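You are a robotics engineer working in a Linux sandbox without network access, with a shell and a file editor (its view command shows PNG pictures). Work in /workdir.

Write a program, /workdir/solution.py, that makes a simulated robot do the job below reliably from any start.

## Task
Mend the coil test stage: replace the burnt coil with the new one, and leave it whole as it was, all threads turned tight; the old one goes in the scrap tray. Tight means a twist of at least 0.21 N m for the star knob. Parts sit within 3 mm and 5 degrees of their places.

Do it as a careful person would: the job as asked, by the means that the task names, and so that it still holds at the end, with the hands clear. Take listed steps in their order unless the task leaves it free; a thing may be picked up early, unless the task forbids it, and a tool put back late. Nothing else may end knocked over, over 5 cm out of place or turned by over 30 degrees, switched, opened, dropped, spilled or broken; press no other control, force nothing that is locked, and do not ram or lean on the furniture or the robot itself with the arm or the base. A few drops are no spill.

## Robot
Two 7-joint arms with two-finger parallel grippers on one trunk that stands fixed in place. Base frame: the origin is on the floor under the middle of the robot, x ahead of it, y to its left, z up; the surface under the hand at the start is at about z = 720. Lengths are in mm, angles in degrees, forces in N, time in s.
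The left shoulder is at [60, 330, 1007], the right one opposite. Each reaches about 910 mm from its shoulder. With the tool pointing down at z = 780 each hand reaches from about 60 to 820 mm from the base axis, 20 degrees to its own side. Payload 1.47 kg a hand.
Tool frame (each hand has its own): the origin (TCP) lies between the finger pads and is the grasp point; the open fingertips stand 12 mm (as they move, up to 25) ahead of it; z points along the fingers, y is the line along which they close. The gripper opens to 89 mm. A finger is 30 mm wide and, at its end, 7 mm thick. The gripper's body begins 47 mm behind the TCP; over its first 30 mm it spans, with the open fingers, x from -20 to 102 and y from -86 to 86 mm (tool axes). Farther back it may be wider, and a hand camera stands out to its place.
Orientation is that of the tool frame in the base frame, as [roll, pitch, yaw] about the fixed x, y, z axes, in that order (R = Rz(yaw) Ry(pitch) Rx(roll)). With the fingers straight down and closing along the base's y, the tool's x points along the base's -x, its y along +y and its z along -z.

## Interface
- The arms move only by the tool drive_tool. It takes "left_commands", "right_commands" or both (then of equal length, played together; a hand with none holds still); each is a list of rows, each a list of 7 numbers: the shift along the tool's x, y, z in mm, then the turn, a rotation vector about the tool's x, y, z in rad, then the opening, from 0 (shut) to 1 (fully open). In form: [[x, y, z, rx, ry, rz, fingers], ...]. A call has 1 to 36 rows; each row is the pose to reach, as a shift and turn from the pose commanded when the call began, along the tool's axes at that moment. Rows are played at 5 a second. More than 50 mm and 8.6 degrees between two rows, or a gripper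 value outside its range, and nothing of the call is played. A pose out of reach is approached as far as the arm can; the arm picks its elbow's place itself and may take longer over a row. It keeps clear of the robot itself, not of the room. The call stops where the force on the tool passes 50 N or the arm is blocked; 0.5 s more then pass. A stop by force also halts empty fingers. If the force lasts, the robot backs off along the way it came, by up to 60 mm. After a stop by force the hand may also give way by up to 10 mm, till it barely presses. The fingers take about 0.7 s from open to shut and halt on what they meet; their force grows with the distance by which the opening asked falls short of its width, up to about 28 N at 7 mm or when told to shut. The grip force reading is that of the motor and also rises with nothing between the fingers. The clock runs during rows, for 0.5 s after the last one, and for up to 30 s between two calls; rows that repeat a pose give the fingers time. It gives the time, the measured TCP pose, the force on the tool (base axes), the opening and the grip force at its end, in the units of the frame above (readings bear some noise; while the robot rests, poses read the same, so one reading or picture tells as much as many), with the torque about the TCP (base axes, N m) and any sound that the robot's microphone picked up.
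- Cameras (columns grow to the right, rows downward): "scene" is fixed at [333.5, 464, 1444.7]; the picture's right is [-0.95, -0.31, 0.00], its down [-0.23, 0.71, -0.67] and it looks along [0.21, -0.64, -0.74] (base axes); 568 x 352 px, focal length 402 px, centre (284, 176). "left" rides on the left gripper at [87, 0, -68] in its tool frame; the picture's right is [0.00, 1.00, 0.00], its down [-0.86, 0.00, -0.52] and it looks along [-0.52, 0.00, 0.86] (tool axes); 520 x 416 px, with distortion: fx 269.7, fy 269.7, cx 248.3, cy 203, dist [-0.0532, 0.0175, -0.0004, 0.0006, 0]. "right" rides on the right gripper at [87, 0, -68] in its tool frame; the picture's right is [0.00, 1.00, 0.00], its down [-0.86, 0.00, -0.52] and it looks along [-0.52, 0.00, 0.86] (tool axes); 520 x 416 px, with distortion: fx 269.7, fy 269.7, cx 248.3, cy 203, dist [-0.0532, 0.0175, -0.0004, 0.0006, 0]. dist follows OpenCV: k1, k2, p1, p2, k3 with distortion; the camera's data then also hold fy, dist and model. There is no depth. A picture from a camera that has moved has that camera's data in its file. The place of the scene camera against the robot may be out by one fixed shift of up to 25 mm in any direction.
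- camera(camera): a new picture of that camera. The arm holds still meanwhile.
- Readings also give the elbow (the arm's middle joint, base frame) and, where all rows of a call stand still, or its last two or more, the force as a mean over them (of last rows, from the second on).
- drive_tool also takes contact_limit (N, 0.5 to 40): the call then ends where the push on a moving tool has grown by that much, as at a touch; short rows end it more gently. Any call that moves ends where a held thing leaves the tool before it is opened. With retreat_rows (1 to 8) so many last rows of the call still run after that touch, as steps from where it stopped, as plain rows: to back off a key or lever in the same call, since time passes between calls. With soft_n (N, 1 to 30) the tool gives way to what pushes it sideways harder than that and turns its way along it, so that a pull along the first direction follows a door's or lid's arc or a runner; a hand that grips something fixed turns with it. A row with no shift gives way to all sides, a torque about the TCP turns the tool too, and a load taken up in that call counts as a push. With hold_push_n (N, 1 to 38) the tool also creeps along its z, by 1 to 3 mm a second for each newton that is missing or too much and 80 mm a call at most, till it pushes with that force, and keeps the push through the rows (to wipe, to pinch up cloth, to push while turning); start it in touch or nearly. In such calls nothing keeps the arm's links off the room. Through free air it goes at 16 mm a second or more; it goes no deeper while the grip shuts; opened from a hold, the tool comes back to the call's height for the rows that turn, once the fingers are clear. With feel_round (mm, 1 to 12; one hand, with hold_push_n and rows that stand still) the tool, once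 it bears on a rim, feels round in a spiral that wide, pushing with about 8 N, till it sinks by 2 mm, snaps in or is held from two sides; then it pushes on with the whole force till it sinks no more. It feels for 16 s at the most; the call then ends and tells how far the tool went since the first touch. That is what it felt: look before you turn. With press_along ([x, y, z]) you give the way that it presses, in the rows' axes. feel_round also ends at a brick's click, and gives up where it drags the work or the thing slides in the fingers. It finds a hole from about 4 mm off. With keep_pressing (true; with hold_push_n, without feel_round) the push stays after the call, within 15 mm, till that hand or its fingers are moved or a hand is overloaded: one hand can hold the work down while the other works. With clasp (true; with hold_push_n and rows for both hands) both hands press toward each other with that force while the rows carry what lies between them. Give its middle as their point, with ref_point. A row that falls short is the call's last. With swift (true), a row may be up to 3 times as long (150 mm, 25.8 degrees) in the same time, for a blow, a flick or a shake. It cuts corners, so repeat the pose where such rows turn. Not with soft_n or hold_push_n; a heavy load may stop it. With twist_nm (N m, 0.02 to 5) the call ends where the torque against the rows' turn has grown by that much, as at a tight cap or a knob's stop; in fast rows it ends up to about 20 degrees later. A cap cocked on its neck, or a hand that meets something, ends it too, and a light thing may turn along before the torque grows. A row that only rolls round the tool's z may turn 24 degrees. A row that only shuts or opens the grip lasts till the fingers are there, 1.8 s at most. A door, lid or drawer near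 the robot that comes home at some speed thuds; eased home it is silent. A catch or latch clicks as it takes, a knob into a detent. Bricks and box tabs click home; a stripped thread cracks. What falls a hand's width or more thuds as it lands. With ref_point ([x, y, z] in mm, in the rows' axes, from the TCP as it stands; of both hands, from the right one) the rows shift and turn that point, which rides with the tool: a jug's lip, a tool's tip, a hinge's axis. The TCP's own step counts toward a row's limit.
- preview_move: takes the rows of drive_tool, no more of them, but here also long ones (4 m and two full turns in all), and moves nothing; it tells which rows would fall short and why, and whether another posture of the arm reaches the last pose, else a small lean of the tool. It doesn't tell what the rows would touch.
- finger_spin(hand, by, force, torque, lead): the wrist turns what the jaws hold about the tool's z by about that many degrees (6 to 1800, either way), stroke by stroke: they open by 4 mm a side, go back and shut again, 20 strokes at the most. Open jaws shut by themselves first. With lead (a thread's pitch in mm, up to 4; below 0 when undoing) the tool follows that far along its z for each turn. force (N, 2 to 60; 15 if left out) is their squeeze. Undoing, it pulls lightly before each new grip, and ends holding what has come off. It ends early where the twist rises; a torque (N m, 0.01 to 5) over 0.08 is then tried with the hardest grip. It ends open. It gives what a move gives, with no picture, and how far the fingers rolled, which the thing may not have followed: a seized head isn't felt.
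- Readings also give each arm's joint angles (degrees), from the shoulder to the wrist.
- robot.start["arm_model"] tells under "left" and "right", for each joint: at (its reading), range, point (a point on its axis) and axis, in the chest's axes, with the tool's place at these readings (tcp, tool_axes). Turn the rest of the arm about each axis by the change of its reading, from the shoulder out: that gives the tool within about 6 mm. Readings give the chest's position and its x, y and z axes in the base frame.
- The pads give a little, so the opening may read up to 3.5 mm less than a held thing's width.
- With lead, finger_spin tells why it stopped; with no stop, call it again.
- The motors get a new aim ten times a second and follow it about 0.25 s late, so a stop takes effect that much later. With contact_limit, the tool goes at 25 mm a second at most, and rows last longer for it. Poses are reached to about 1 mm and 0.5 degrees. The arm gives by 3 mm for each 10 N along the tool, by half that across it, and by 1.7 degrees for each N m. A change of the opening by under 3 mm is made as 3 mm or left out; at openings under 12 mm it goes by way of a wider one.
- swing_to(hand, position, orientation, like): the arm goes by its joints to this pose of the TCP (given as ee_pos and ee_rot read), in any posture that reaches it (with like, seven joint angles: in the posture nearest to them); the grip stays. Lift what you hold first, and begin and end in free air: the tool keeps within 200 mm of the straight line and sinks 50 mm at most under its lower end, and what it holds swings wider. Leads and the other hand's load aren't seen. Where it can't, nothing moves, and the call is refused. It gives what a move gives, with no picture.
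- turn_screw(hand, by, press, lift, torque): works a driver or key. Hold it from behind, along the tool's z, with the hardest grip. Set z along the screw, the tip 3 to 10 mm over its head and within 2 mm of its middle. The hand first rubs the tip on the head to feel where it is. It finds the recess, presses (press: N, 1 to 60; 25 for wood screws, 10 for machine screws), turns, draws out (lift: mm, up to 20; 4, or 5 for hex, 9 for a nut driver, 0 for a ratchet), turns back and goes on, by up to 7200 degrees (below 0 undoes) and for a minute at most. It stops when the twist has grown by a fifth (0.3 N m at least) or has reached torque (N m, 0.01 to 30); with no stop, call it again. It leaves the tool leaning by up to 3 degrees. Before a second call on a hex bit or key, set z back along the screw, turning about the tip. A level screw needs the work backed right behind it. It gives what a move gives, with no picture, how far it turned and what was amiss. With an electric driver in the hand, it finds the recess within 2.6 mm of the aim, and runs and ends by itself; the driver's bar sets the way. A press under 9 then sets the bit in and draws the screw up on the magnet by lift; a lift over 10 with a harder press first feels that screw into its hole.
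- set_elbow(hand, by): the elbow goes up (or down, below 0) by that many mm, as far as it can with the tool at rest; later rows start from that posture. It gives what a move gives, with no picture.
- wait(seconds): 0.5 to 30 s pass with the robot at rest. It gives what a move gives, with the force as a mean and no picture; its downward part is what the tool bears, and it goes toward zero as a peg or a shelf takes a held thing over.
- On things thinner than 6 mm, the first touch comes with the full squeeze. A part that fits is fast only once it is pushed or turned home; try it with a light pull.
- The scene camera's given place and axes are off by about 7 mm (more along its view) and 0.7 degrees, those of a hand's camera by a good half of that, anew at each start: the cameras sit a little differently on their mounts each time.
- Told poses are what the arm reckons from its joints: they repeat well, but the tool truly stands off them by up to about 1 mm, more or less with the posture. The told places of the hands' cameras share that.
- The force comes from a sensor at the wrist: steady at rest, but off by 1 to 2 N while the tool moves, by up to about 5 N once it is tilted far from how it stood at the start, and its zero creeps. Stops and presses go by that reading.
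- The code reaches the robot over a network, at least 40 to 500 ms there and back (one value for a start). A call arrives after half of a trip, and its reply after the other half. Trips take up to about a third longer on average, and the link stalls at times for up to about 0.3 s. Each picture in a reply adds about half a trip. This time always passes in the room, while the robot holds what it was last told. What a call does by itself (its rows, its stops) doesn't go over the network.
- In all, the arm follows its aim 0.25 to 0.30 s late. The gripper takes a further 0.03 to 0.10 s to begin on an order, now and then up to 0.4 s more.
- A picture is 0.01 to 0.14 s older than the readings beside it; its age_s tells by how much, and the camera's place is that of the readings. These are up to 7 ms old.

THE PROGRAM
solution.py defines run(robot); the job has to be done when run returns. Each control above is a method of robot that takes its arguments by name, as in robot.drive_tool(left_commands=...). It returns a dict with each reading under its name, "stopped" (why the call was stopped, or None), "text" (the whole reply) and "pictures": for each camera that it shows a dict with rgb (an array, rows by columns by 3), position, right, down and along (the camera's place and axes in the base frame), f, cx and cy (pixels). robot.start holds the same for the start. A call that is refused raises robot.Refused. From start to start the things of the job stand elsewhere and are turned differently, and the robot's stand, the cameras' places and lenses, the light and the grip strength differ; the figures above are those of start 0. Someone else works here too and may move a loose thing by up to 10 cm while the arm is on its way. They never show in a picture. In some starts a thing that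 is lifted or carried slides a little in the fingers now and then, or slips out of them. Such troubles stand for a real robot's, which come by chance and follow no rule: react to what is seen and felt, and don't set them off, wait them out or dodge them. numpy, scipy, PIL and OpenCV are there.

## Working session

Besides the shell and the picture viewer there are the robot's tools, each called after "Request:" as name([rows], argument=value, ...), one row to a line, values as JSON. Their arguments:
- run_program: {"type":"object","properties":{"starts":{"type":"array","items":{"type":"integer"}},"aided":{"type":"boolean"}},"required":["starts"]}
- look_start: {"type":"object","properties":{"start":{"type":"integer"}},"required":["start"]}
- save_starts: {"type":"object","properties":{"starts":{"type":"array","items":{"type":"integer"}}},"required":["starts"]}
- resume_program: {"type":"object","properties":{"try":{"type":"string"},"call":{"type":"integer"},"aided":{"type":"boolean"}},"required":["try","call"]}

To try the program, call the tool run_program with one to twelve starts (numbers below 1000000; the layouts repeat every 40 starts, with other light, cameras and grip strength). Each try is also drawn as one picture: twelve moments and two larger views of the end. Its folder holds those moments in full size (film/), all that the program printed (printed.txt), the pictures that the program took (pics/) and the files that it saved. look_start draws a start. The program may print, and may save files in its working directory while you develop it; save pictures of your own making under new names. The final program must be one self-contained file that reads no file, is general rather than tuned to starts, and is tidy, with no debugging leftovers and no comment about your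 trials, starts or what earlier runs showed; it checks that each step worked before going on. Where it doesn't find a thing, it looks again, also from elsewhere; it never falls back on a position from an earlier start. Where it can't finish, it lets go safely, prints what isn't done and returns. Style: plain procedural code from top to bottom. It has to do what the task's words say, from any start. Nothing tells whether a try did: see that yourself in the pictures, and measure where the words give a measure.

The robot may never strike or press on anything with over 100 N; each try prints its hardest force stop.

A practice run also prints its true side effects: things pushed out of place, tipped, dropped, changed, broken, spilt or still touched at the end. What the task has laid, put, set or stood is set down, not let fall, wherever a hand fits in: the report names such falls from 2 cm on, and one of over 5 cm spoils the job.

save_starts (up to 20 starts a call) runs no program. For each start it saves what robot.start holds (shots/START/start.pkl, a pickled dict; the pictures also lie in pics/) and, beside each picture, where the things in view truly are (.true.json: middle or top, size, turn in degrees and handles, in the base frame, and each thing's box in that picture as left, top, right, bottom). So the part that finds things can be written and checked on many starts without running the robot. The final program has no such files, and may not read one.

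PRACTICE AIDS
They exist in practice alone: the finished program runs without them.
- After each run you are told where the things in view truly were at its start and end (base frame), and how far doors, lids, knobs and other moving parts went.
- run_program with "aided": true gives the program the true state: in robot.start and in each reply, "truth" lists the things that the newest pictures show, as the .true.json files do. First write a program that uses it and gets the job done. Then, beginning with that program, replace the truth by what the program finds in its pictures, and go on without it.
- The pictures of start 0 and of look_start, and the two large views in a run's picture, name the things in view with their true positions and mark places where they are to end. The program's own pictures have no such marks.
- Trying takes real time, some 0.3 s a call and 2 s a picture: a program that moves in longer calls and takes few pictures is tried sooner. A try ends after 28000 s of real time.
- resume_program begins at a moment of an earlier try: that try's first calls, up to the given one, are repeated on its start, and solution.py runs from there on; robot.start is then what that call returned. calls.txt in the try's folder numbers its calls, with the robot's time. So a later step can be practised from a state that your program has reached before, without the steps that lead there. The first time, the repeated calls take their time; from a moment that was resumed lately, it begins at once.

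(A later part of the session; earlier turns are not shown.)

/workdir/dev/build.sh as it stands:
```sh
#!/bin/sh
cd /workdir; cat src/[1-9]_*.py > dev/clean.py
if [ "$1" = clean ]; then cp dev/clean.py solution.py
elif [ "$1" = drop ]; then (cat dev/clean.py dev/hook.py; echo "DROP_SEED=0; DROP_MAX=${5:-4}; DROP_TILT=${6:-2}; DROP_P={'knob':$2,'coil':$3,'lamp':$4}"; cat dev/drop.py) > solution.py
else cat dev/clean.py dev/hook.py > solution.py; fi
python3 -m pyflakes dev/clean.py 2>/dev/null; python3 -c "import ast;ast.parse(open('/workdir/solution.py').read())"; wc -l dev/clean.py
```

View /tmp/ends029.png

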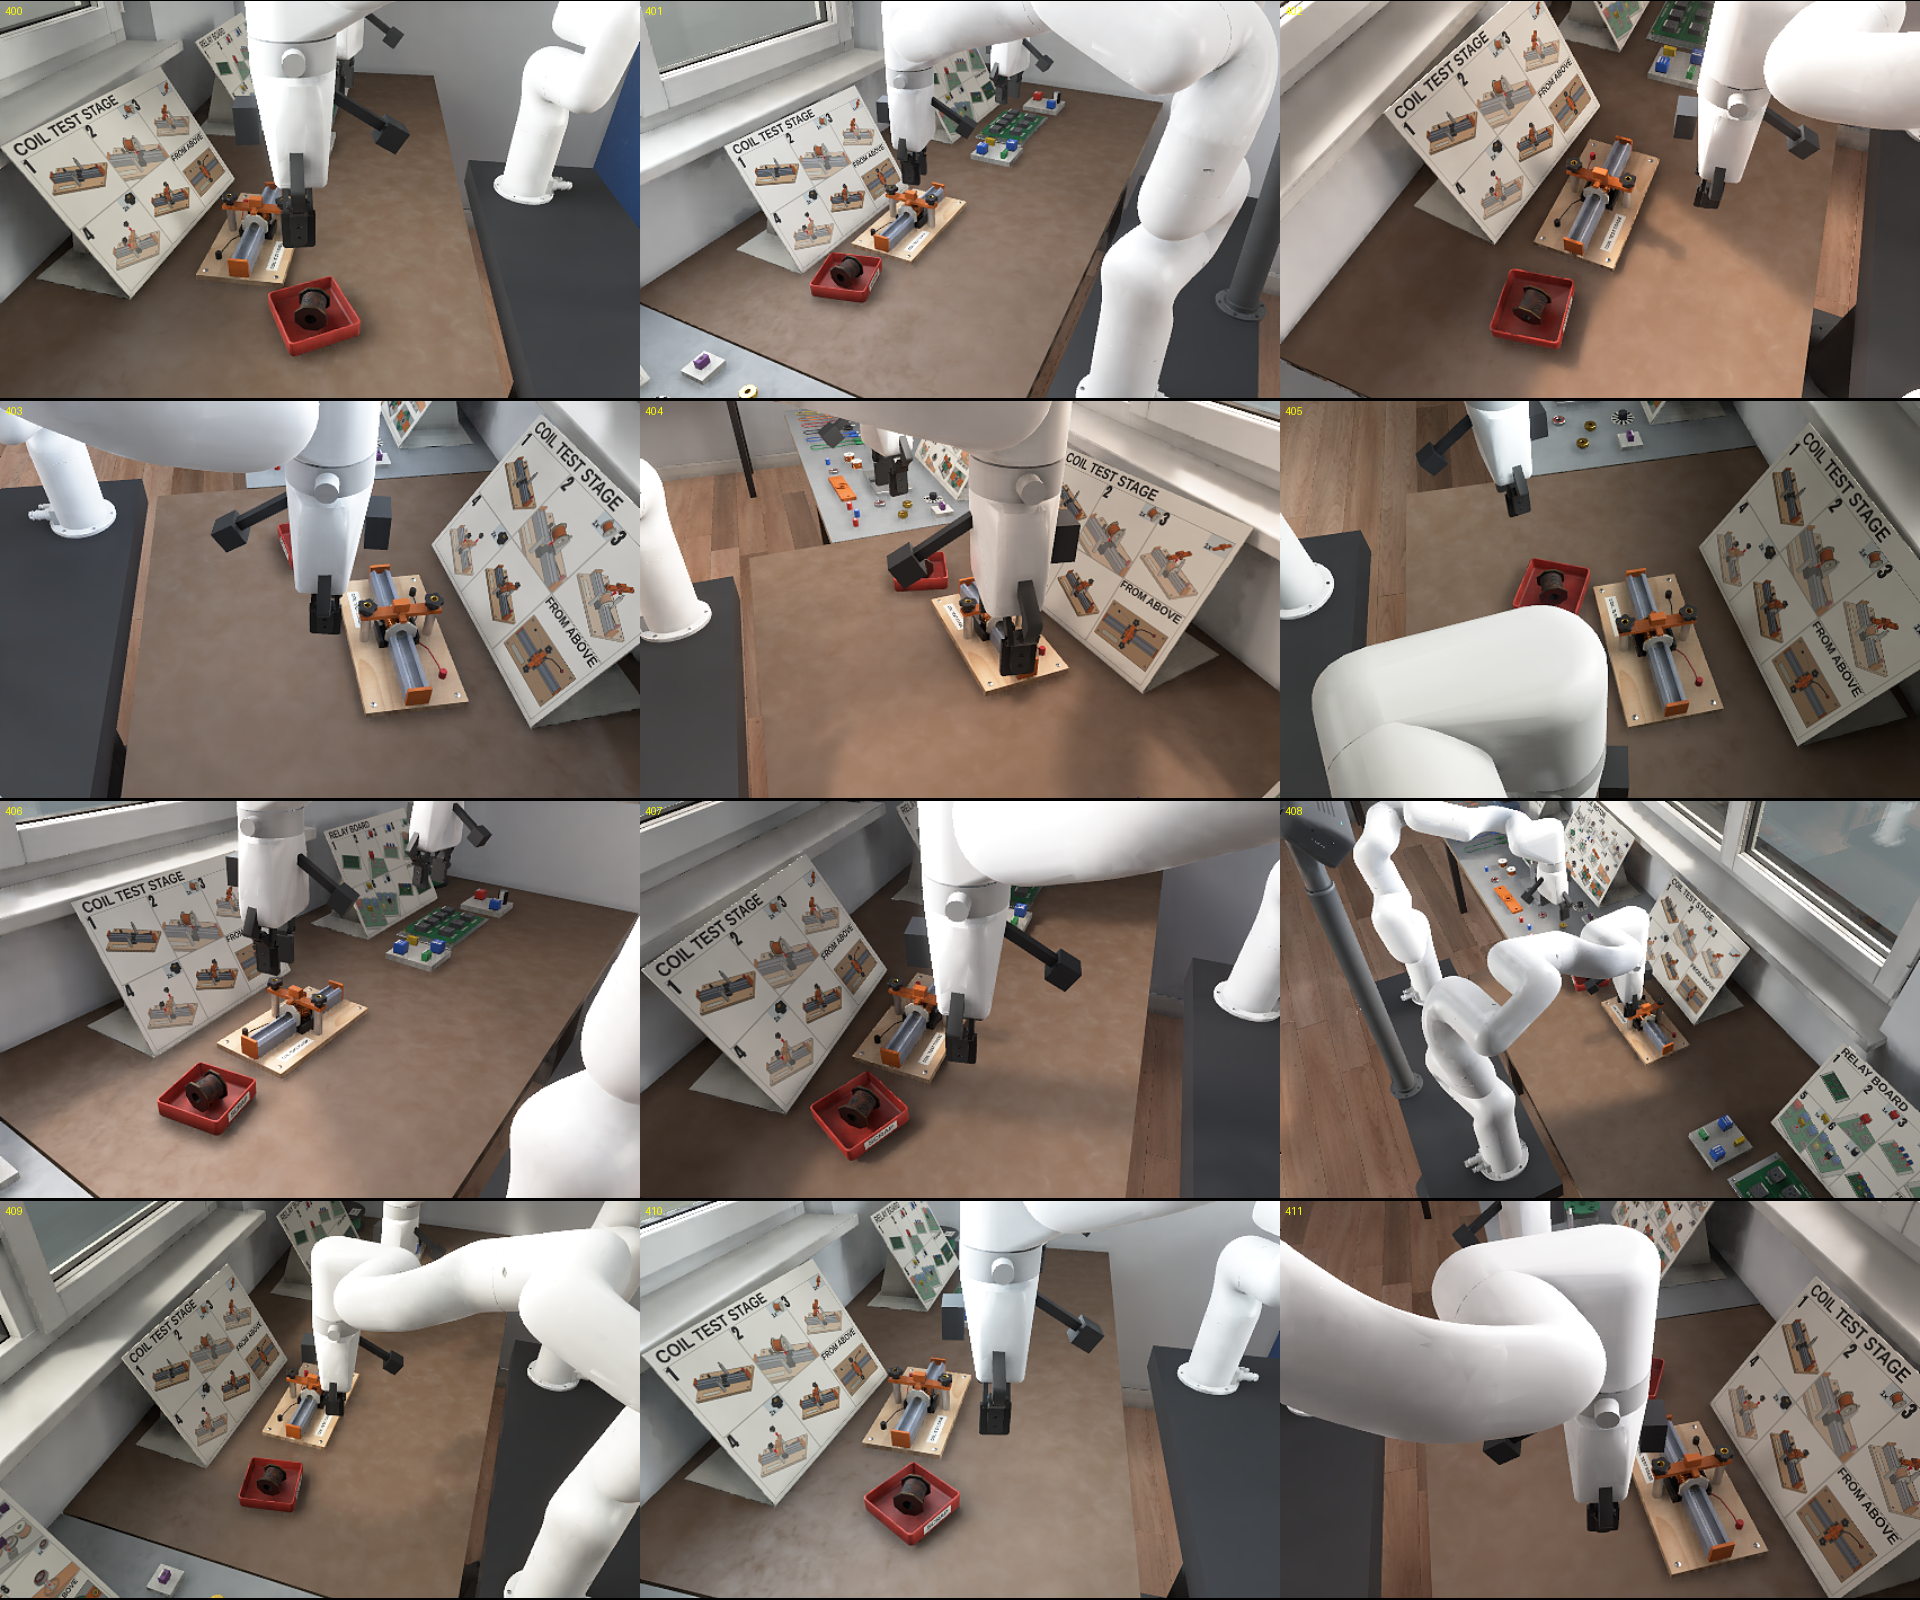

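```bash
cd /workdir && python3 - <<'E'
from PIL import Image, ImageDraw
fs=['runs/029_start401/pics/307_left.png','runs/029_start401/pics/320_left.png','runs/029_start401/pics/325_left.png','runs/029_start405/pics/348_left.png','runs/029_start405/pics/354_left.png','runs/029_start405/pics/365_left.png']
fs=['runs/029_start401/pics/307_left.png','runs/029_start401/pics/320_left.png','runs/029_start401/pics/325_left.png','runs/029_start405/pics/330_left.png','runs/029_start405/pics/343_left.png','runs/029_start405/pics/348_left.png']
M=Image.new('RGB',(3*520,2*416))
for i,f in enumerate(fs):
    im=Image.open(f).convert('RGB'); ImageDraw.Draw(im).text((5,5),f[9:],fill=(255,255,0)); M.paste(im,((i%3)*520,(i//3)*416))
M.save('/tmp/miss.png')
E
```

```text
(no output)
```

View /tmp/miss.png

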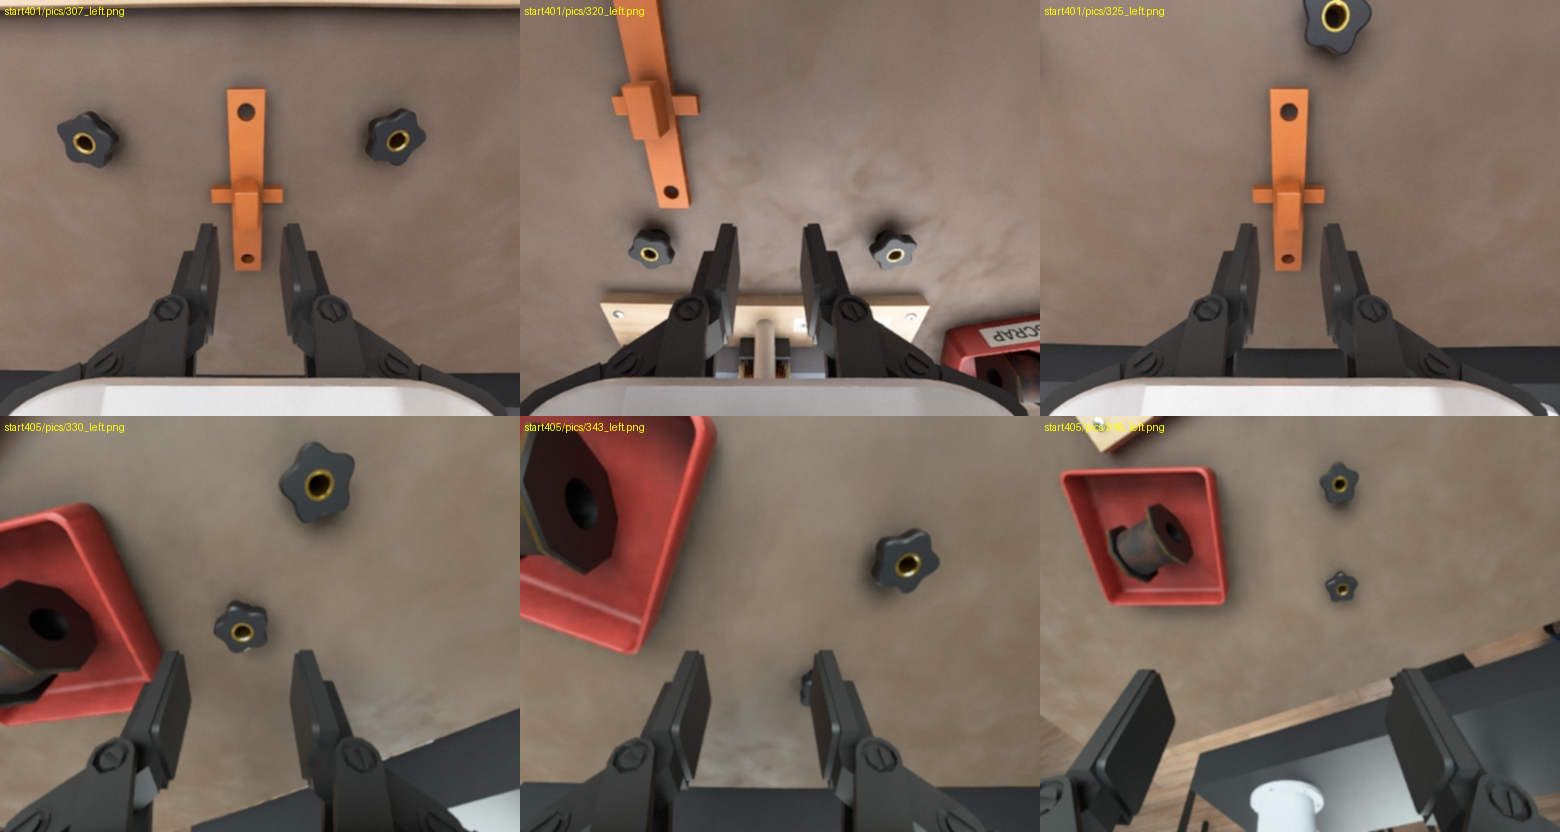

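Request:
run_program(starts=[412,413,414,415,416,417,418,419,420,421,422,423], aided=false)

```text
start 412: the program ran to its end; ended at 1008 s after 546 calls; force stops 0; side effects: none; picture: runs/030_start412/film.png
truly, at the start (base frame, mm): new coil middle [568.0, -164.0, 745.0], turned 28.0 degrees; coil clamp middle [615.0, 50.0, 799.0], turned -90.0 degrees; star knob middle [562.0, 50.0, 803.0], turned -90.0 degrees; star knob middle [668.0, 50.0, 803.0], turned -90.0 degrees; burnt coil middle [615.0, 50.0, 761.0], turned -90.0 degrees; scrap top [616.0, 307.0, 724.0], turned -103.0 degrees; scrap tray middle [616.0, 307.0, 735.0], turned -103.0 degrees; terminal block middle [545.0, -365.0, 741.0], turned -90.0 degrees; blue relay middle [615.0, -365.0, 744.0], turned -90.0 degrees; blue relay middle [545.0, -425.0, 744.0], turned 0.0 degrees; left parts holder middle [580.0, -395.0, 728.0], turned -90.0 degrees; yellow fuse middle [615.0, -425.0, 741.0], turned 0.0 degrees
truly, at the end (base frame, mm): new coil middle [617.0, 51.0, 761.0], turned 90.0 degrees; coil clamp middle [616.0, 50.0, 799.0], turned -90.0 degrees; star knob middle [562.0, 50.0, 803.0], turned 73.0 degrees; star knob middle [668.0, 50.0, 803.0], turned 84.0 degrees; terminal block middle [545.0, -365.0, 741.0], turned -90.0 degrees; scrap tray middle [616.0, 307.0, 735.0], turned -103.0 degrees; blue relay middle [615.0, -365.0, 744.0], turned -90.0 degrees; blue relay middle [545.0, -425.0, 744.0], turned 0.0 degrees; left parts holder middle [580.0, -395.0, 728.0], turned -90.0 degrees; yellow fuse middle [615.0, -425.0, 741.0], turned 0.0 degrees; leaflet middle [830.0, 58.0, 853.0], turned -85.0 degrees
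Trouble: the burnt coil slipped out of the fingers.
The far knob is tight at 0.34 N m.
The near knob is tight at 0.41 N m.
The stage is mended.

start 413: the program ran to its end; ended at 1166 s after 564 calls; force stops 0; side effects: none; picture: runs/030_start413/film.png
truly, at the start (base frame, mm): new coil middle [671.0, -272.0, 745.0], turned 18.0 degrees; coil clamp middle [665.0, -50.0, 799.0], turned -90.0 degrees; star knob middle [612.0, -50.0, 803.0], turned -90.0 degrees; star knob middle [718.0, -50.0, 803.0], turned -90.0 degrees; burnt coil middle [665.0, -50.0, 761.0], turned -90.0 degrees; scrap top [565.0, 185.0, 724.0], turned -85.0 degrees; scrap tray middle [565.0, 185.0, 735.0], turned -85.0 degrees; terminal block middle [595.0, -465.0, 741.0], turned -90.0 degrees
truly, at the end (base frame, mm): new coil middle [666.0, -49.0, 761.0], turned 90.0 degrees; coil clamp middle [665.0, -50.0, 799.0], turned -90.0 degrees; star knob middle [612.0, -50.0, 803.0], turned -12.0 degrees; star knob middle [718.0, -50.0, 803.0], turned -106.0 degrees; burnt coil middle [562.0, 186.0, 749.0], turned -90.0 degrees; scrap top [565.0, 185.0, 724.0], turned -85.0 degrees; scrap tray middle [565.0, 185.0, 735.0], turned -85.0 degrees; terminal block middle [595.0, -465.0, 741.0], turned -90.0 degrees; blue relay middle [665.0, -465.0, 744.0], turned -90.0 degrees; blue relay middle [595.0, -525.0, 744.0], turned 0.0 degrees; left parts holder middle [630.0, -495.0, 728.0], turned -90.0 degrees; yellow fuse middle [665.0, -525.0, 741.0], turned 0.0 degrees
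The far knob is tight at 0.35 N m.
The near knob is tight at 0.34 N m.
The stage is mended.

start 414: the program ran to its end; ended at 1045 s after 590 calls; force stops 0; side effects: none; picture: runs/030_start414/film.png
truly, at the start (base frame, mm): new coil middle [613.0, -244.0, 745.0], turned 111.0 degrees; coil clamp middle [665.0, 50.0, 799.0], turned -90.0 degrees; star knob middle [612.0, 50.0, 803.0], turned -90.0 degrees; star knob middle [718.0, 50.0, 803.0], turned -90.0 degrees; burnt coil middle [665.0, 50.0, 761.0], turned -90.0 degrees; scrap top [502.0, 232.0, 724.0], turned -80.0 degrees; scrap tray middle [502.0, 232.0, 735.0], turned -80.0 degrees
truly, at the end (base frame, mm): new coil middle [667.0, 50.0, 761.0], turned -90.0 degrees; coil clamp middle [666.0, 50.0, 799.0], turned -90.0 degrees; star knob middle [612.0, 50.0, 803.0], turned 75.0 degrees; star knob middle [718.0, 50.0, 803.0], turned -43.0 degrees; burnt coil middle [502.0, 235.0, 749.0], turned -90.0 degrees; scrap top [502.0, 232.0, 724.0], turned -80.0 degrees; scrap tray middle [502.0, 232.0, 735.0], turned -80.0 degrees; terminal block middle [595.0, -365.0, 741.0], turned -90.0 degrees; blue relay middle [595.0, -425.0, 744.0], turned 0.0 degrees; blue relay middle [665.0, -365.0, 744.0], turned -90.0 degrees; left parts holder middle [630.0, -395.0, 728.0], turned -90.0 degrees
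Trouble: the new coil slipped out of the fingers.
The far knob is tight at 0.35 N m.
The near knob is tight at 0.34 N m.
The stage is mended.

start 415: the program ran to its end; ended at 1098 s after 573 calls; force stops 0; side effects: none; picture: runs/030_start415/film.png
truly, at the start (base frame, mm): new coil middle [456.0, 16.0, 745.0], turned 34.0 degrees; coil clamp middle [665.0, -50.0, 799.0], turned -90.0 degrees; star knob middle [612.0, -50.0, 803.0], turned -90.0 degrees; star knob middle [718.0, -50.0, 803.0], turned -90.0 degrees; burnt coil middle [665.0, -50.0, 761.0], turned -90.0 degrees; scrap top [553.0, 165.0, 724.0], turned -81.0 degrees; scrap tray middle [553.0, 165.0, 735.0], turned -81.0 degrees; terminal block middle [595.0, -465.0, 741.0], turned -90.0 degrees; red magnet middle [515.0, 500.0, 730.0], turned -90.0 degrees
truly, at the end (base frame, mm): new coil middle [665.0, -49.0, 761.0], turned -90.0 degrees; coil clamp middle [665.0, -50.0, 799.0], turned -90.0 degrees; star knob middle [612.0, -50.0, 803.0], turned -10.0 degrees; star knob middle [718.0, -50.0, 803.0], turned -108.0 degrees; burnt coil middle [555.0, 167.0, 749.0], turned -91.0 degrees; scrap top [553.0, 165.0, 724.0], turned -81.0 degrees; scrap tray middle [553.0, 165.0, 735.0], turned -81.0 degrees; terminal block middle [595.0, -465.0, 741.0], turned -90.0 degrees; blue relay middle [665.0, -465.0, 744.0], turned -90.0 degrees; blue relay middle [595.0, -525.0, 744.0], turned 0.0 degrees; left parts holder middle [630.0, -495.0, 728.0], turned -90.0 degrees; yellow fuse middle [665.0, -525.0, 741.0], turned 0.0 degrees
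The far knob is tight at 0.35 N m.
The near knob is tight at 0.34 N m.
The stage is mended.

start 416: the program ran to its end; ended at 814 s after 466 calls; force stops 0; side effects: none; picture: runs/030_start416/film.png
truly, at the start (base frame, mm): new coil middle [558.0, -259.0, 745.0], turned 157.0 degrees; coil clamp middle [615.0, -50.0, 799.0], turned -90.0 degrees; star knob middle [562.0, -50.0, 803.0], turned -90.0 degrees; star knob middle [668.0, -50.0, 803.0], turned -90.0 degrees; burnt coil middle [615.0, -50.0, 761.0], turned -90.0 degrees; scrap top [622.0, 210.0, 724.0], turned -113.0 degrees; terminal block middle [545.0, -465.0, 741.0], turned -90.0 degrees; blue relay middle [615.0, -465.0, 744.0], turned -90.0 degrees; blue relay middle [545.0, -525.0, 744.0], turned 0.0 degrees; left parts holder middle [580.0, -495.0, 728.0], turned -90.0 degrees; yellow fuse middle [615.0, -525.0, 741.0], turned 0.0 degrees; leaflet middle [821.0, -114.0, 853.0], turned -88.0 degrees; scrap tray middle [622.0, 210.0, 735.0], turned -113.0 degrees
truly, at the end (base frame, mm): new coil middle [615.0, -50.0, 761.0], turned 90.0 degrees; coil clamp middle [615.0, -50.0, 799.0], turned -90.0 degrees; star knob middle [562.0, -50.0, 803.0], turned -10.0 degrees; star knob middle [668.0, -50.0, 803.0], turned -14.0 degrees; burnt coil middle [622.0, 208.0, 749.0], turned -90.0 degrees; scrap top [622.0, 210.0, 724.0], turned -113.0 degrees; scrap tray middle [622.0, 210.0, 735.0], turned -113.0 degrees; terminal block middle [545.0, -465.0, 741.0], turned -90.0 degrees; blue relay middle [615.0, -465.0, 744.0], turned -90.0 degrees; red magnet middle [465.0, 500.0, 730.0], turned -90.0 degrees; blue relay middle [545.0, -525.0, 744.0], turned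 0.0 degrees; left parts holder middle [580.0, -495.0, 728.0], turned -90.0 degrees; leaflet middle [821.0, -114.0, 853.0], turned -88.0 degrees; thumb nut middle [595.0, 505.0, 727.0], turned -90.0 degrees; yellow fuse middle [615.0, -525.0, 741.0], turned 0.0 degrees
The far knob is tight at 0.33 N m.
The near knob is tight at 0.33 N m.
The stage is mended.

start 417: the program ran to its end; ended at 1067 s after 576 calls; force stops 0; side effects: none; picture: runs/030_start417/film.png
truly, at the start (base frame, mm): new coil middle [594.0, -226.0, 745.0], turned 70.0 degrees; coil clamp middle [665.0, -50.0, 799.0], turned -90.0 degrees; star knob middle [612.0, -50.0, 803.0], turned -90.0 degrees; star knob middle [718.0, -50.0, 803.0], turned -90.0 degrees; burnt coil middle [665.0, -50.0, 761.0], turned -90.0 degrees; scrap top [598.0, 182.0, 724.0], turned -94.0 degrees; scrap tray middle [598.0, 182.0, 735.0], turned -94.0 degrees; terminal block middle [595.0, -465.0, 741.0], turned -90.0 degrees
truly, at the end (base frame, mm): new coil middle [665.0, -50.0, 761.0], turned 90.0 degrees; coil clamp middle [666.0, -50.0, 799.0], turned -90.0 degrees; star knob middle [612.0, -50.0, 803.0], turned 21.0 degrees; star knob middle [718.0, -50.0, 803.0], turned -107.0 degrees; burnt coil middle [599.0, 180.0, 749.0], turned -90.0 degrees; scrap top [598.0, 182.0, 724.0], turned -94.0 degrees; scrap tray middle [598.0, 182.0, 735.0], turned -94.0 degrees; terminal block middle [595.0, -465.0, 741.0], turned -90.0 degrees; blue relay middle [665.0, -465.0, 744.0], turned -90.0 degrees; blue relay middle [595.0, -525.0, 744.0], turned 0.0 degrees; left parts holder middle [630.0, -495.0, 728.0], turned -90.0 degrees; yellow fuse middle [665.0, -525.0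, 741.0], turned 0.0 degrees
The far knob is tight at 0.33 N m.
The near knob is tight at 0.37 N m.
The stage is mended.

start 418: the program ran to its end; ended at 1180 s after 558 calls; force stops 0; side effects: none; picture: runs/030_start418/film.png
truly, at the start (base frame, mm): new coil middle [529.0, -182.0, 745.0], turned -92.0 degrees; coil clamp middle [665.0, -50.0, 799.0], turned -90.0 degrees; star knob middle [612.0, -50.0, 803.0], turned -90.0 degrees; star knob middle [718.0, -50.0, 803.0], turned -90.0 degrees; burnt coil middle [665.0, -50.0, 761.0], turned -90.0 degrees; scrap top [666.0, 207.0, 724.0], turned -81.0 degrees; terminal block middle [595.0, -465.0, 741.0], turned -90.0 degrees; blue relay middle [665.0, -465.0, 744.0], turned -90.0 degrees; blue relay middle [595.0, -525.0, 744.0], turned 0.0 degrees; left parts holder middle [630.0, -495.0, 728.0], turned -90.0 degrees; yellow fuse middle [665.0, -525.0, 741.0], turned 0.0 degrees; leaflet middle [879.0, -44.0, 853.0], turned -84.0 degrees
truly, at the end (base frame, mm): new coil middle [667.0, -50.0, 761.0], turned -90.0 degrees; coil clamp middle [666.0, -50.0, 799.0], turned -90.0 degrees; star knob middle [612.0, -50.0, 803.0], turned -12.0 degrees; star knob middle [718.0, -50.0, 803.0], turned -106.0 degrees; burnt coil middle [668.0, 206.0, 749.0], turned -90.0 degrees; scrap top [666.0, 207.0, 724.0], turned -81.0 degrees; scrap tray middle [666.0, 207.0, 735.0], turned -81.0 degrees; terminal block middle [595.0, -465.0, 741.0], turned -90.0 degrees; blue relay middle [665.0, -465.0, 744.0], turned -90.0 degrees; blue relay middle [595.0, -525.0, 744.0], turned 0.0 degrees; left parts holder middle [630.0, -495.0, 728.0], turned -90.0 degrees; yellow fuse middle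 [665.0, -525.0, 741.0], turned 0.0 degrees
The far knob is tight at 0.36 N m.
The near knob is tight at 0.35 N m.
The stage is mended.

start 419: the program ran to its end; ended at 908 s after 471 calls; force stops 0; side effects: none; picture: runs/030_start419/film.png
truly, at the start (base frame, mm): new coil middle [468.0, 30.0, 745.0], turned -76.0 degrees; coil clamp middle [615.0, 100.0, 799.0], turned -90.0 degrees; star knob middle [562.0, 100.0, 803.0], turned -90.0 degrees; star knob middle [668.0, 100.0, 803.0], turned -90.0 degrees; burnt coil middle [615.0, 100.0, 761.0], turned -90.0 degrees; scrap top [581.0, 356.0, 724.0], turned -115.0 degrees; terminal block middle [545.0, -315.0, 741.0], turned -90.0 degrees; blue relay middle [615.0, -315.0, 744.0], turned -90.0 degrees; scrap tray middle [581.0, 356.0, 735.0], turned -115.0 degrees; blue relay middle [545.0, -375.0, 744.0], turned 0.0 degrees; left parts holder middle [580.0, -345.0, 728.0], turned -90.0 degrees; yellow fuse middle [615.0, -375.0, 741.0], turned 0.0 degrees
truly, at the end (base frame, mm): new coil middle [615.0, 99.0, 761.0], turned -90.0 degrees; coil clamp middle [616.0, 100.0, 799.0], turned -90.0 degrees; star knob middle [562.0, 100.0, 803.0], turned 80.0 degrees; star knob middle [668.0, 100.0, 803.0], turned 83.0 degrees; burnt coil middle [582.0, 356.0, 749.0], turned -90.0 degrees; scrap top [581.0, 356.0, 724.0], turned -115.0 degrees; terminal block middle [545.0, -315.0, 741.0], turned -90.0 degrees; blue relay middle [545.0, -375.0, 744.0], turned 0.0 degrees; blue relay middle [615.0, -315.0, 744.0], turned -90.0 degrees; left parts holder middle [580.0, -345.0, 728.0], turned -90.0 degrees; scrap tray middle [581.0, 356.0, 735.0], turned -115.0 degrees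; yellow fuse middle [615.0, -375.0, 741.0], turned 0.0 degrees; leaflet middle [833.0, 72.0, 853.0], turned -91.0 degrees
The far knob is tight at 0.35 N m.
The near knob is tight at 0.34 N m.
The stage is mended.

start 420: the program ran to its end; ended at 913 s after 496 calls; force stops 0; side effects: none; picture: runs/030_start420/film.png
truly, at the start (base frame, mm): new coil middle [608.0, -228.0, 745.0], turned 75.0 degrees; coil clamp middle [615.0, 0.0, 799.0], turned -90.0 degrees; star knob middle [562.0, 0.0, 803.0], turned -90.0 degrees; star knob middle [668.0, 0.0, 803.0], turned -90.0 degrees; burnt coil middle [615.0, 0.0, 761.0], turned -90.0 degrees; scrap top [549.0, 239.0, 724.0], turned -61.0 degrees; scrap tray middle [549.0, 239.0, 735.0], turned -61.0 degrees
truly, at the end (base frame, mm): new coil middle [615.0, 0.0, 761.0], turned 90.0 degrees; coil clamp middle [616.0, 1.0, 799.0], turned -89.0 degrees; star knob middle [562.0, 0.0, 803.0], turned -9.0 degrees; star knob middle [668.0, 0.0, 803.0], turned -10.0 degrees; burnt coil middle [550.0, 238.0, 749.0], turned -90.0 degrees; scrap top [549.0, 239.0, 724.0], turned -61.0 degrees; scrap tray middle [549.0, 239.0, 735.0], turned -61.0 degrees; terminal block middle [545.0, -415.0, 741.0], turned -90.0 degrees; blue relay middle [615.0, -415.0, 744.0], turned -90.0 degrees; blue relay middle [545.0, -475.0, 744.0], turned 0.0 degrees; left parts holder middle [580.0, -445.0, 728.0], turned -90.0 degrees; yellow fuse middle [615.0, -475.0, 741.0], turned 0.0 degrees; red magnet middle [465.0, 550.0, 730.0], turned -90.0 degrees
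The far knob is tight at 0.35 N m.
The near knob is tight at 0.42 N m.
The stage is mended.

start 421: the program ran to its end; ended at 974 s after 523 calls; force stops 0; side effects: none; picture: runs/030_start421/film.png
truly, at the start (base frame, mm): new coil middle [721.0, -185.0, 745.0], turned 26.0 degrees; coil clamp middle [615.0, 0.0, 799.0], turned -90.0 degrees; star knob middle [562.0, 0.0, 803.0], turned -90.0 degrees; star knob middle [668.0, 0.0, 803.0], turned -90.0 degrees; burnt coil middle [615.0, 0.0, 761.0], turned -90.0 degrees; scrap top [514.0, 261.0, 724.0], turned -119.0 degrees; scrap tray middle [514.0, 261.0, 735.0], turned -119.0 degrees; terminal block middle [545.0, -415.0, 741.0], turned -90.0 degrees; blue relay middle [615.0, -415.0, 744.0], turned -90.0 degrees
truly, at the end (base frame, mm): new coil middle [615.0, 0.0, 761.0], turned 90.0 degrees; coil clamp middle [615.0, 1.0, 799.0], turned -90.0 degrees; star knob middle [562.0, 0.0, 803.0], turned -9.0 degrees; star knob middle [668.0, 0.0, 803.0], turned -8.0 degrees; burnt coil middle [513.0, 259.0, 749.0], turned -90.0 degrees; scrap top [514.0, 261.0, 724.0], turned -119.0 degrees; scrap tray middle [514.0, 261.0, 735.0], turned -119.0 degrees; terminal block middle [545.0, -415.0, 741.0], turned -90.0 degrees; blue relay middle [615.0, -415.0, 744.0], turned -90.0 degrees; blue relay middle [545.0, -475.0, 744.0], turned 0.0 degrees; left parts holder middle [580.0, -445.0, 728.0], turned -90.0 degrees; yellow fuse middle [615.0, -475.0, 741.0], turned 0.0 degrees; leaflet middle [832.0, 84.0, 853.0], turned -88.0 degrees; red magnet middle [465.0, 550.0, 730.0], turned -90.0 degrees
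Trouble: the burnt coil slipped out of the fingers.
The far knob is tight at 0.35 N m.
The near knob is tight at 0.39 N m.
The stage is mended.

start 422: the program ran to its end; ended at 892 s after 458 calls; force stops 0; side effects: none; picture: runs/030_start422/film.png
truly, at the start (base frame, mm): new coil middle [571.0, -243.0, 745.0], turned -176.0 degrees; coil clamp middle [615.0, 0.0, 799.0], turned -90.0 degrees; star knob middle [562.0, 0.0, 803.0], turned -90.0 degrees; star knob middle [668.0, 0.0, 803.0], turned -90.0 degrees; burnt coil middle [615.0, 0.0, 761.0], turned -90.0 degrees; scrap top [603.0, 255.0, 724.0], turned -68.0 degrees; scrap tray middle [603.0, 255.0, 735.0], turned -68.0 degrees; terminal block middle [545.0, -415.0, 741.0], turned -90.0 degrees; blue relay middle [615.0, -415.0, 744.0], turned -90.0 degrees; blue relay middle [545.0, -475.0, 744.0], turned 0.0 degrees; left parts holder middle [580.0, -445.0, 728.0], turned -90.0 degrees
truly, at the end (base frame, mm): new coil middle [616.0, 0.0, 761.0], turned 90.0 degrees; coil clamp middle [615.0, 1.0, 799.0], turned -90.0 degrees; star knob middle [562.0, 0.0, 803.0], turned -6.0 degrees; star knob middle [668.0, 0.0, 803.0], turned -11.0 degrees; burnt coil middle [603.0, 257.0, 749.0], turned -90.0 degrees; scrap top [603.0, 255.0, 724.0], turned -68.0 degrees; scrap tray middle [603.0, 255.0, 735.0], turned -68.0 degrees; terminal block middle [545.0, -415.0, 741.0], turned -90.0 degrees; blue relay middle [615.0, -415.0, 744.0], turned -90.0 degrees; blue relay middle [545.0, -475.0, 744.0], turned 0.0 degrees; left parts holder middle [580.0, -445.0, 728.0], turned -90.0 degrees; yellow fuse middle [615.0, -475.0, 741.0], turned 0.0 degrees
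The far knob is tight at 0.34 N m.
The near knob is tight at 0.35 N m.
The stage is mended.

start 423: the program ran to its end; ended at 772 s after 465 calls; force stops 0; side effects: none; picture: runs/030_start423/film.png
truly, at the start (base frame, mm): new coil middle [656.0, -351.0, 745.0], turned -58.0 degrees; coil clamp middle [615.0, -100.0, 799.0], turned -90.0 degrees; star knob middle [562.0, -100.0, 803.0], turned -90.0 degrees; star knob middle [668.0, -100.0, 803.0], turned -90.0 degrees; burnt coil middle [615.0, -100.0, 761.0], turned -90.0 degrees; scrap top [475.0, 96.0, 724.0], turned -58.0 degrees; scrap tray middle [475.0, 96.0, 735.0], turned -58.0 degrees; red magnet middle [465.0, 450.0, 730.0], turned -90.0 degrees; thumb nut middle [595.0, 455.0, 727.0], turned -90.0 degrees
truly, at the end (base frame, mm): new coil middle [616.0, -100.0, 761.0], turned -90.0 degrees; coil clamp middle [616.0, -99.0, 799.0], turned -90.0 degrees; star knob middle [562.0, -100.0, 803.0], turned 33.0 degrees; star knob middle [668.0, -100.0, 803.0], turned -1.0 degrees; burnt coil middle [476.0, 98.0, 749.0], turned -90.0 degrees; scrap top [475.0, 96.0, 724.0], turned -58.0 degrees; scrap tray middle [475.0, 96.0, 735.0], turned -58.0 degrees; terminal block middle [545.0, -515.0, 741.0], turned -90.0 degrees; blue relay middle [615.0, -515.0, 744.0], turned -90.0 degrees; left parts holder middle [580.0, -545.0, 728.0], turned -90.0 degrees; blue relay middle [545.0, -575.0, 744.0], turned 0.0 degrees
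The far knob is tight at 0.33 N m.
The near knob is tight at 0.36 N m.
The stage is mended.
```

```bash
cd /workdir && ls runs/030_start412/pics | tr '\n' ' '; echo; cat dev/stat.py; python3 - <<'E'
import glob
from PIL import Image, ImageDraw
fs=sorted(glob.glob('runs/030_start412/film/*.png'))
M=Image.new('RGB',(3*640,2*400))
for i,f in enumerate(fs[6:]):
    im=Image.open(f).convert('RGB'); ImageDraw.Draw(im).text((5,5),f[9:],fill=(255,255,0)); M.paste(im,((i%3)*640,(i//3)*400))
M.save('/tmp/f412.png')
E
```

```text
000_left.json 000_left.png 000_right.json 000_right.png 000_scene.json 000_scene.png 004_right.json 004_right.png 007_left.json 007_left.png 012_right.json 012_right.png 016_right.json 016_right.png 019_right.json 019_right.png 023_right.json 023_right.png 030_left.json 030_left.png 034_left.json 034_left.png 037_left.json 037_left.png 041_left.json 041_left.png 045_left.json 045_left.png 050_left.json 050_left.png 138_left.json 138_left.png 142_left.json 142_left.png 222_left.json 222_left.png 228_left.json 228_left.png 244_left.json 244_left.png 250_left.json 250_left.png 263_left.json 263_left.png 267_left.json 267_left.png 270_left.json 270_left.png 275_right.json 275_right.png 281_left.json 281_left.png 287_left.json 287_left.png 308_left.json 308_left.png 313_left.json 313_left.png 324_left.json 324_left.png 331_left.json 331_left.png 337_left.json 337_left.png 348_left.json 348_left.png 365_left.json 365_left.png 370_left.json 370_left.png 376_left.json 376_left.png 388_left.json 388_left.png 404_left.json 404_left.png 410_left.json 410_left.png 421_left.json 421_left.png 492_left.json 492_left.png 496_left.json 496_left.png 510_left.json 510_left.png 595_left.json 595_left.png 
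import re,glob,sys,ast,numpy as np
for r in sorted(sum([glob.glob(f'/workdir/runs/{p}_*') for p in sys.argv[1:]],[])):
    L=open(r+'/log.txt').read().splitlines(); out={}; stage=None; ts=None
    for l in L:
        m=re.search(r'TRUTH burnt coil (\[.*?\])',l)
        if m and ts is None: ts=np.array(ast.literal_eval(m.group(1)))
        m=re.search(r'LOOK v\d+ (\w+) stage \((\[.*?\])',l)
        if m: stage=np.array(ast.literal_eval(m.group(2))); hand=m.group(1)
        m=re.search(r'SEE (v\d+) (held True|refit) (new coil|clamp) (\S+) \((\[.*?\]), (\S+),.*TRUE \[\((\[.*?\]), (\S+),',l)
        if m and ts is not None:
            e=np.array(ast.literal_eval(m.group(5))); t=np.array(ast.literal_eval(m.group(7)))
            if np.linalg.norm((t-ts)[:2])<6 and (m.group(2)!='refit' or (m.group(3),'h') in out):
                k=(m.group(3),m.group(2)[0])
                if k[1]=='h': out[k]='%s %s err(%.1f %.1f %.1f) stage(%.1f %.1f)'%(hand[0],m.group(1),*(e-t),*(stage-ts[:2])); out.pop((k[0],'r'),0)
                elif k not in out: out[k]='end true(%d %d) seen(%.1f %.1f)'%(*(t-ts)[:2],*(e[:2]-stage))
    print(r[-12:],'|',out.get(('new coil','h')),out.get(('new coil','r')),'| clamp',(out.get(('clamp','r')) or '')[4:])
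```

View /tmp/f412.png

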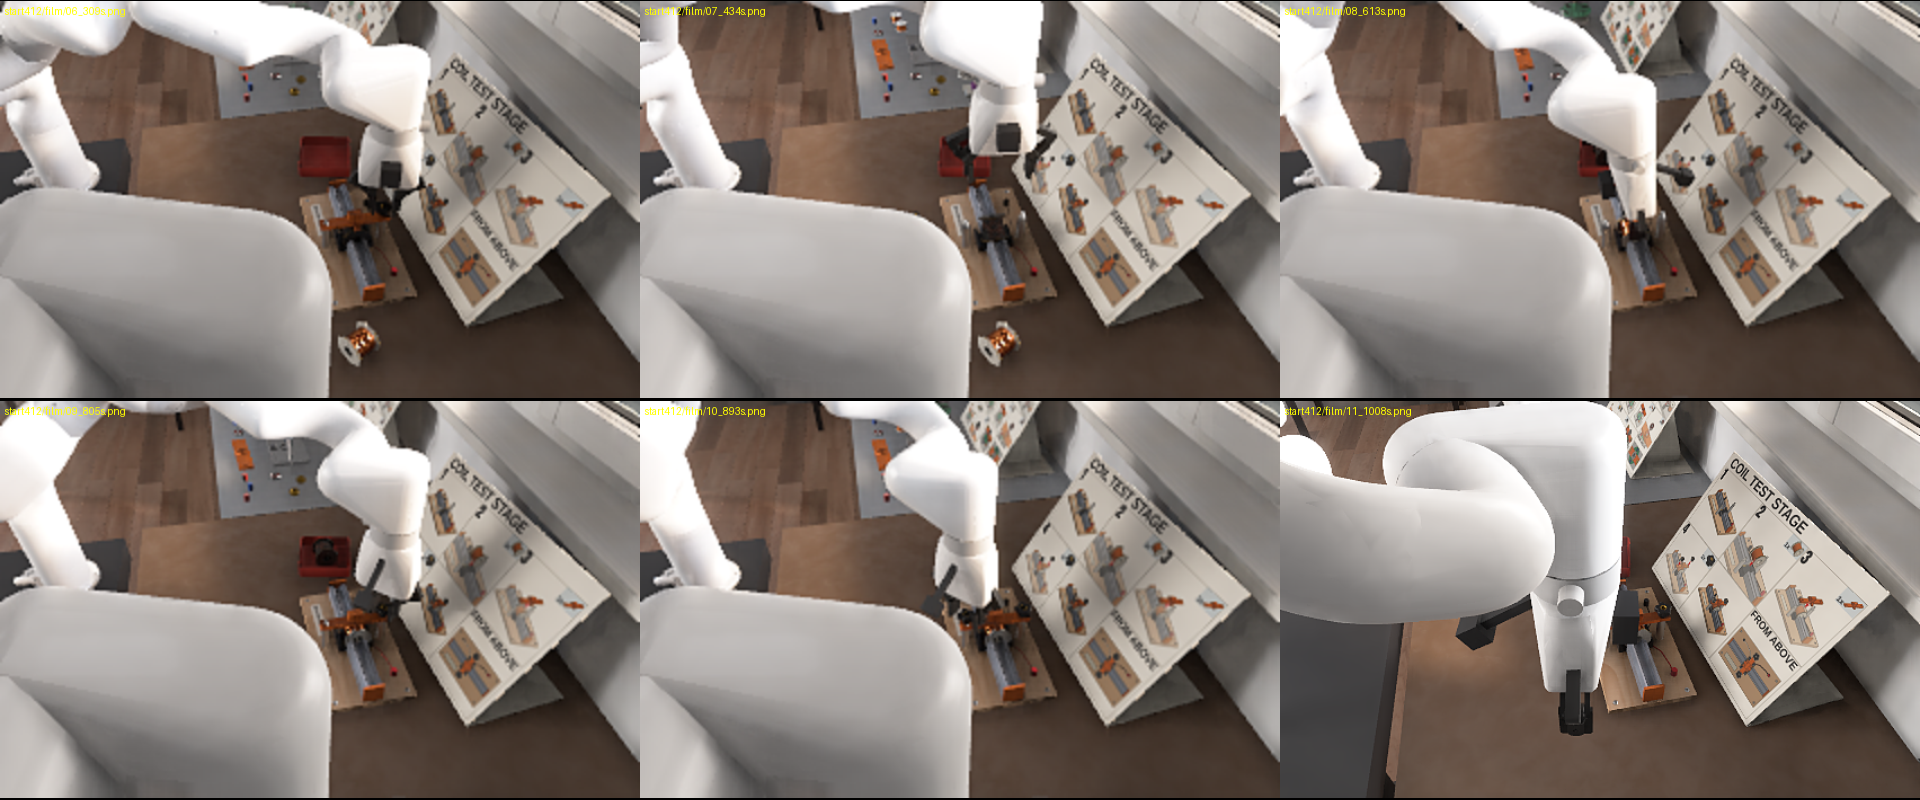

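```bash
cd /workdir && cp solution.py dev/final_v1.py && sh dev/build.sh && cat dev/hook.py
```

```text
1433 dev/clean.py


# ---- development hooks
import pickle as _pk, time as _tm, traceback as _tb
_LOG=[]; _n=[0]; _T={}
def _log(*a):
    s='%6.1f '%job['readings']['time_s']+' '.join(str(x) for x in a); _LOG.append(s)
    with open('log.txt','a') as f: f.write(s+'\n')
def _r(x,n=1): return np.round(np.asarray(x,float),n).tolist()
_command=command
def command(control,**kw):
    r=_command(control,**kw)
    for k in r:
        if 'out of reach' in k or 'sound' in k or 'heard' in k: _log('!!!',k,r[k])
    held=[a['holds'] for a in arms.values() if a['holds']]
    for t in r.get('truth') or []:
        key=t['name']
        if key in ('new coil','burnt coil','coil clamp','scrap tray','star knob'):
            old=_T.setdefault(key,[]); c=np.array([*t['centre'],t['tilt']])
            if min([norm(o-c) for o in old[-(6 if key=='star knob' else 1):]],default=9)>3:
                old.append(c)
                if not (held and held[0][-4:] in key and t['tilt']<4) or 'left the' in (r.get('stopped') or ''): _log('    TRUTH',key,t['centre'],t['yaw'],t['tilt'],'held',held)
            elif key=='star knob':
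                i=int(np.argmin([norm(o-c) for o in old])); old.append(old.pop(i))
    if control=='camera':
        _n[0]+=1; job['truth']=r.get('truth')
        _pk.dump({'pic':r['pictures'][kw['camera']],'truth':r.get('truth'),'state':{k:v for k,v in job['readings'].items() if k not in('pictures','truth','text')},
                  'things':{n:(t['pose'],t['lost'],[w['turn'] for w in t['ways']].index(t['turn'])) for n,t in things.items()},'arms':arms},open('v%03d.pkl'%_n[0],'wb'))
    elif control!='wait':
        h=kw.get('hand') or ('left' if 'left_commands' in kw else 'right'); fr=[f.name for f in _tb.extract_stack()[-8:-1] if not f.name.startswith('_') and f.name not in('drive','command')]
        _log('/'.join(fr[-3:]),h[0],_r(reading(h,'ee_pos')),'y%.1f l%.1f'%stance(h)[1:],'g%.1f'%reading(h,'finger_gap'),'F',_r(reading(h,'contact_force')),'Tz',reading(h,'wrist_torque')[2],'J',[int(j) for j in reading(h,'joint angles')],(r['stopped'] or '')[:75])
    return r
def _tell(tag,name,found,t0):
    P=found.get('pose'); tn={'near knob':'star knob','far knob':'star knob','clamp':'coil clamp','tray':'scrap tray'}.get(name,name)
    T=[t for t in job.get('truth') or [] if t['name']==tn]
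    if P is not None and T: T=[min(T,key=lambda t:norm(np.array(t['centre'])-P[:3,3]))]
    _log('  SEE v%03d'%_n[0],tag,name,'%.2f'%found['score'],'' if P is None else (_r(P[:3,3]),_r(heading(P)),'tilt',_r(tilt_of(P))),'TRUE',[(t['centre'],t['yaw'],t['tilt']) for t in T],'%.1fs'%(_tm.process_time()-t0))
_look=look
def look(hand):
    t0=_tm.process_time()
    try: return _look(hand)
    finally:
        _log('LOOK v%03d'%_n[0],hand,'stage',None if things['stage']['pose'] is None else (_r(place('stage')[:2]),_r(heading(things['stage']['pose']),2)))
        if arms[hand]['holds']: _tell('held %s'%arms[hand].get('sees_load'),arms[hand]['holds'],things[arms[hand]['holds']],t0)
def _wrap(f):
    def _g(view,name):
        t0=_tm.process_time(); found=f(view,name); _tell(f.__name__,name,found,t0); return found
    return _g
refit=_wrap(refit); spot=_wrap(spot)
_plan=plan_grasp
def plan_grasp(name,goal):
    t0=_tm.process_time(); r=_plan(name,goal); _log('  PLAN',name,r[0],_r(r[1]),r[2],'way',things[name]['tilt'],'%.1fs'%(_tm.process_time()-t0)); return r
_print=print
def print(*a): _log('PRINT',*a); _print('t=%.0f'%job['readings']['time_s'],*a)
```

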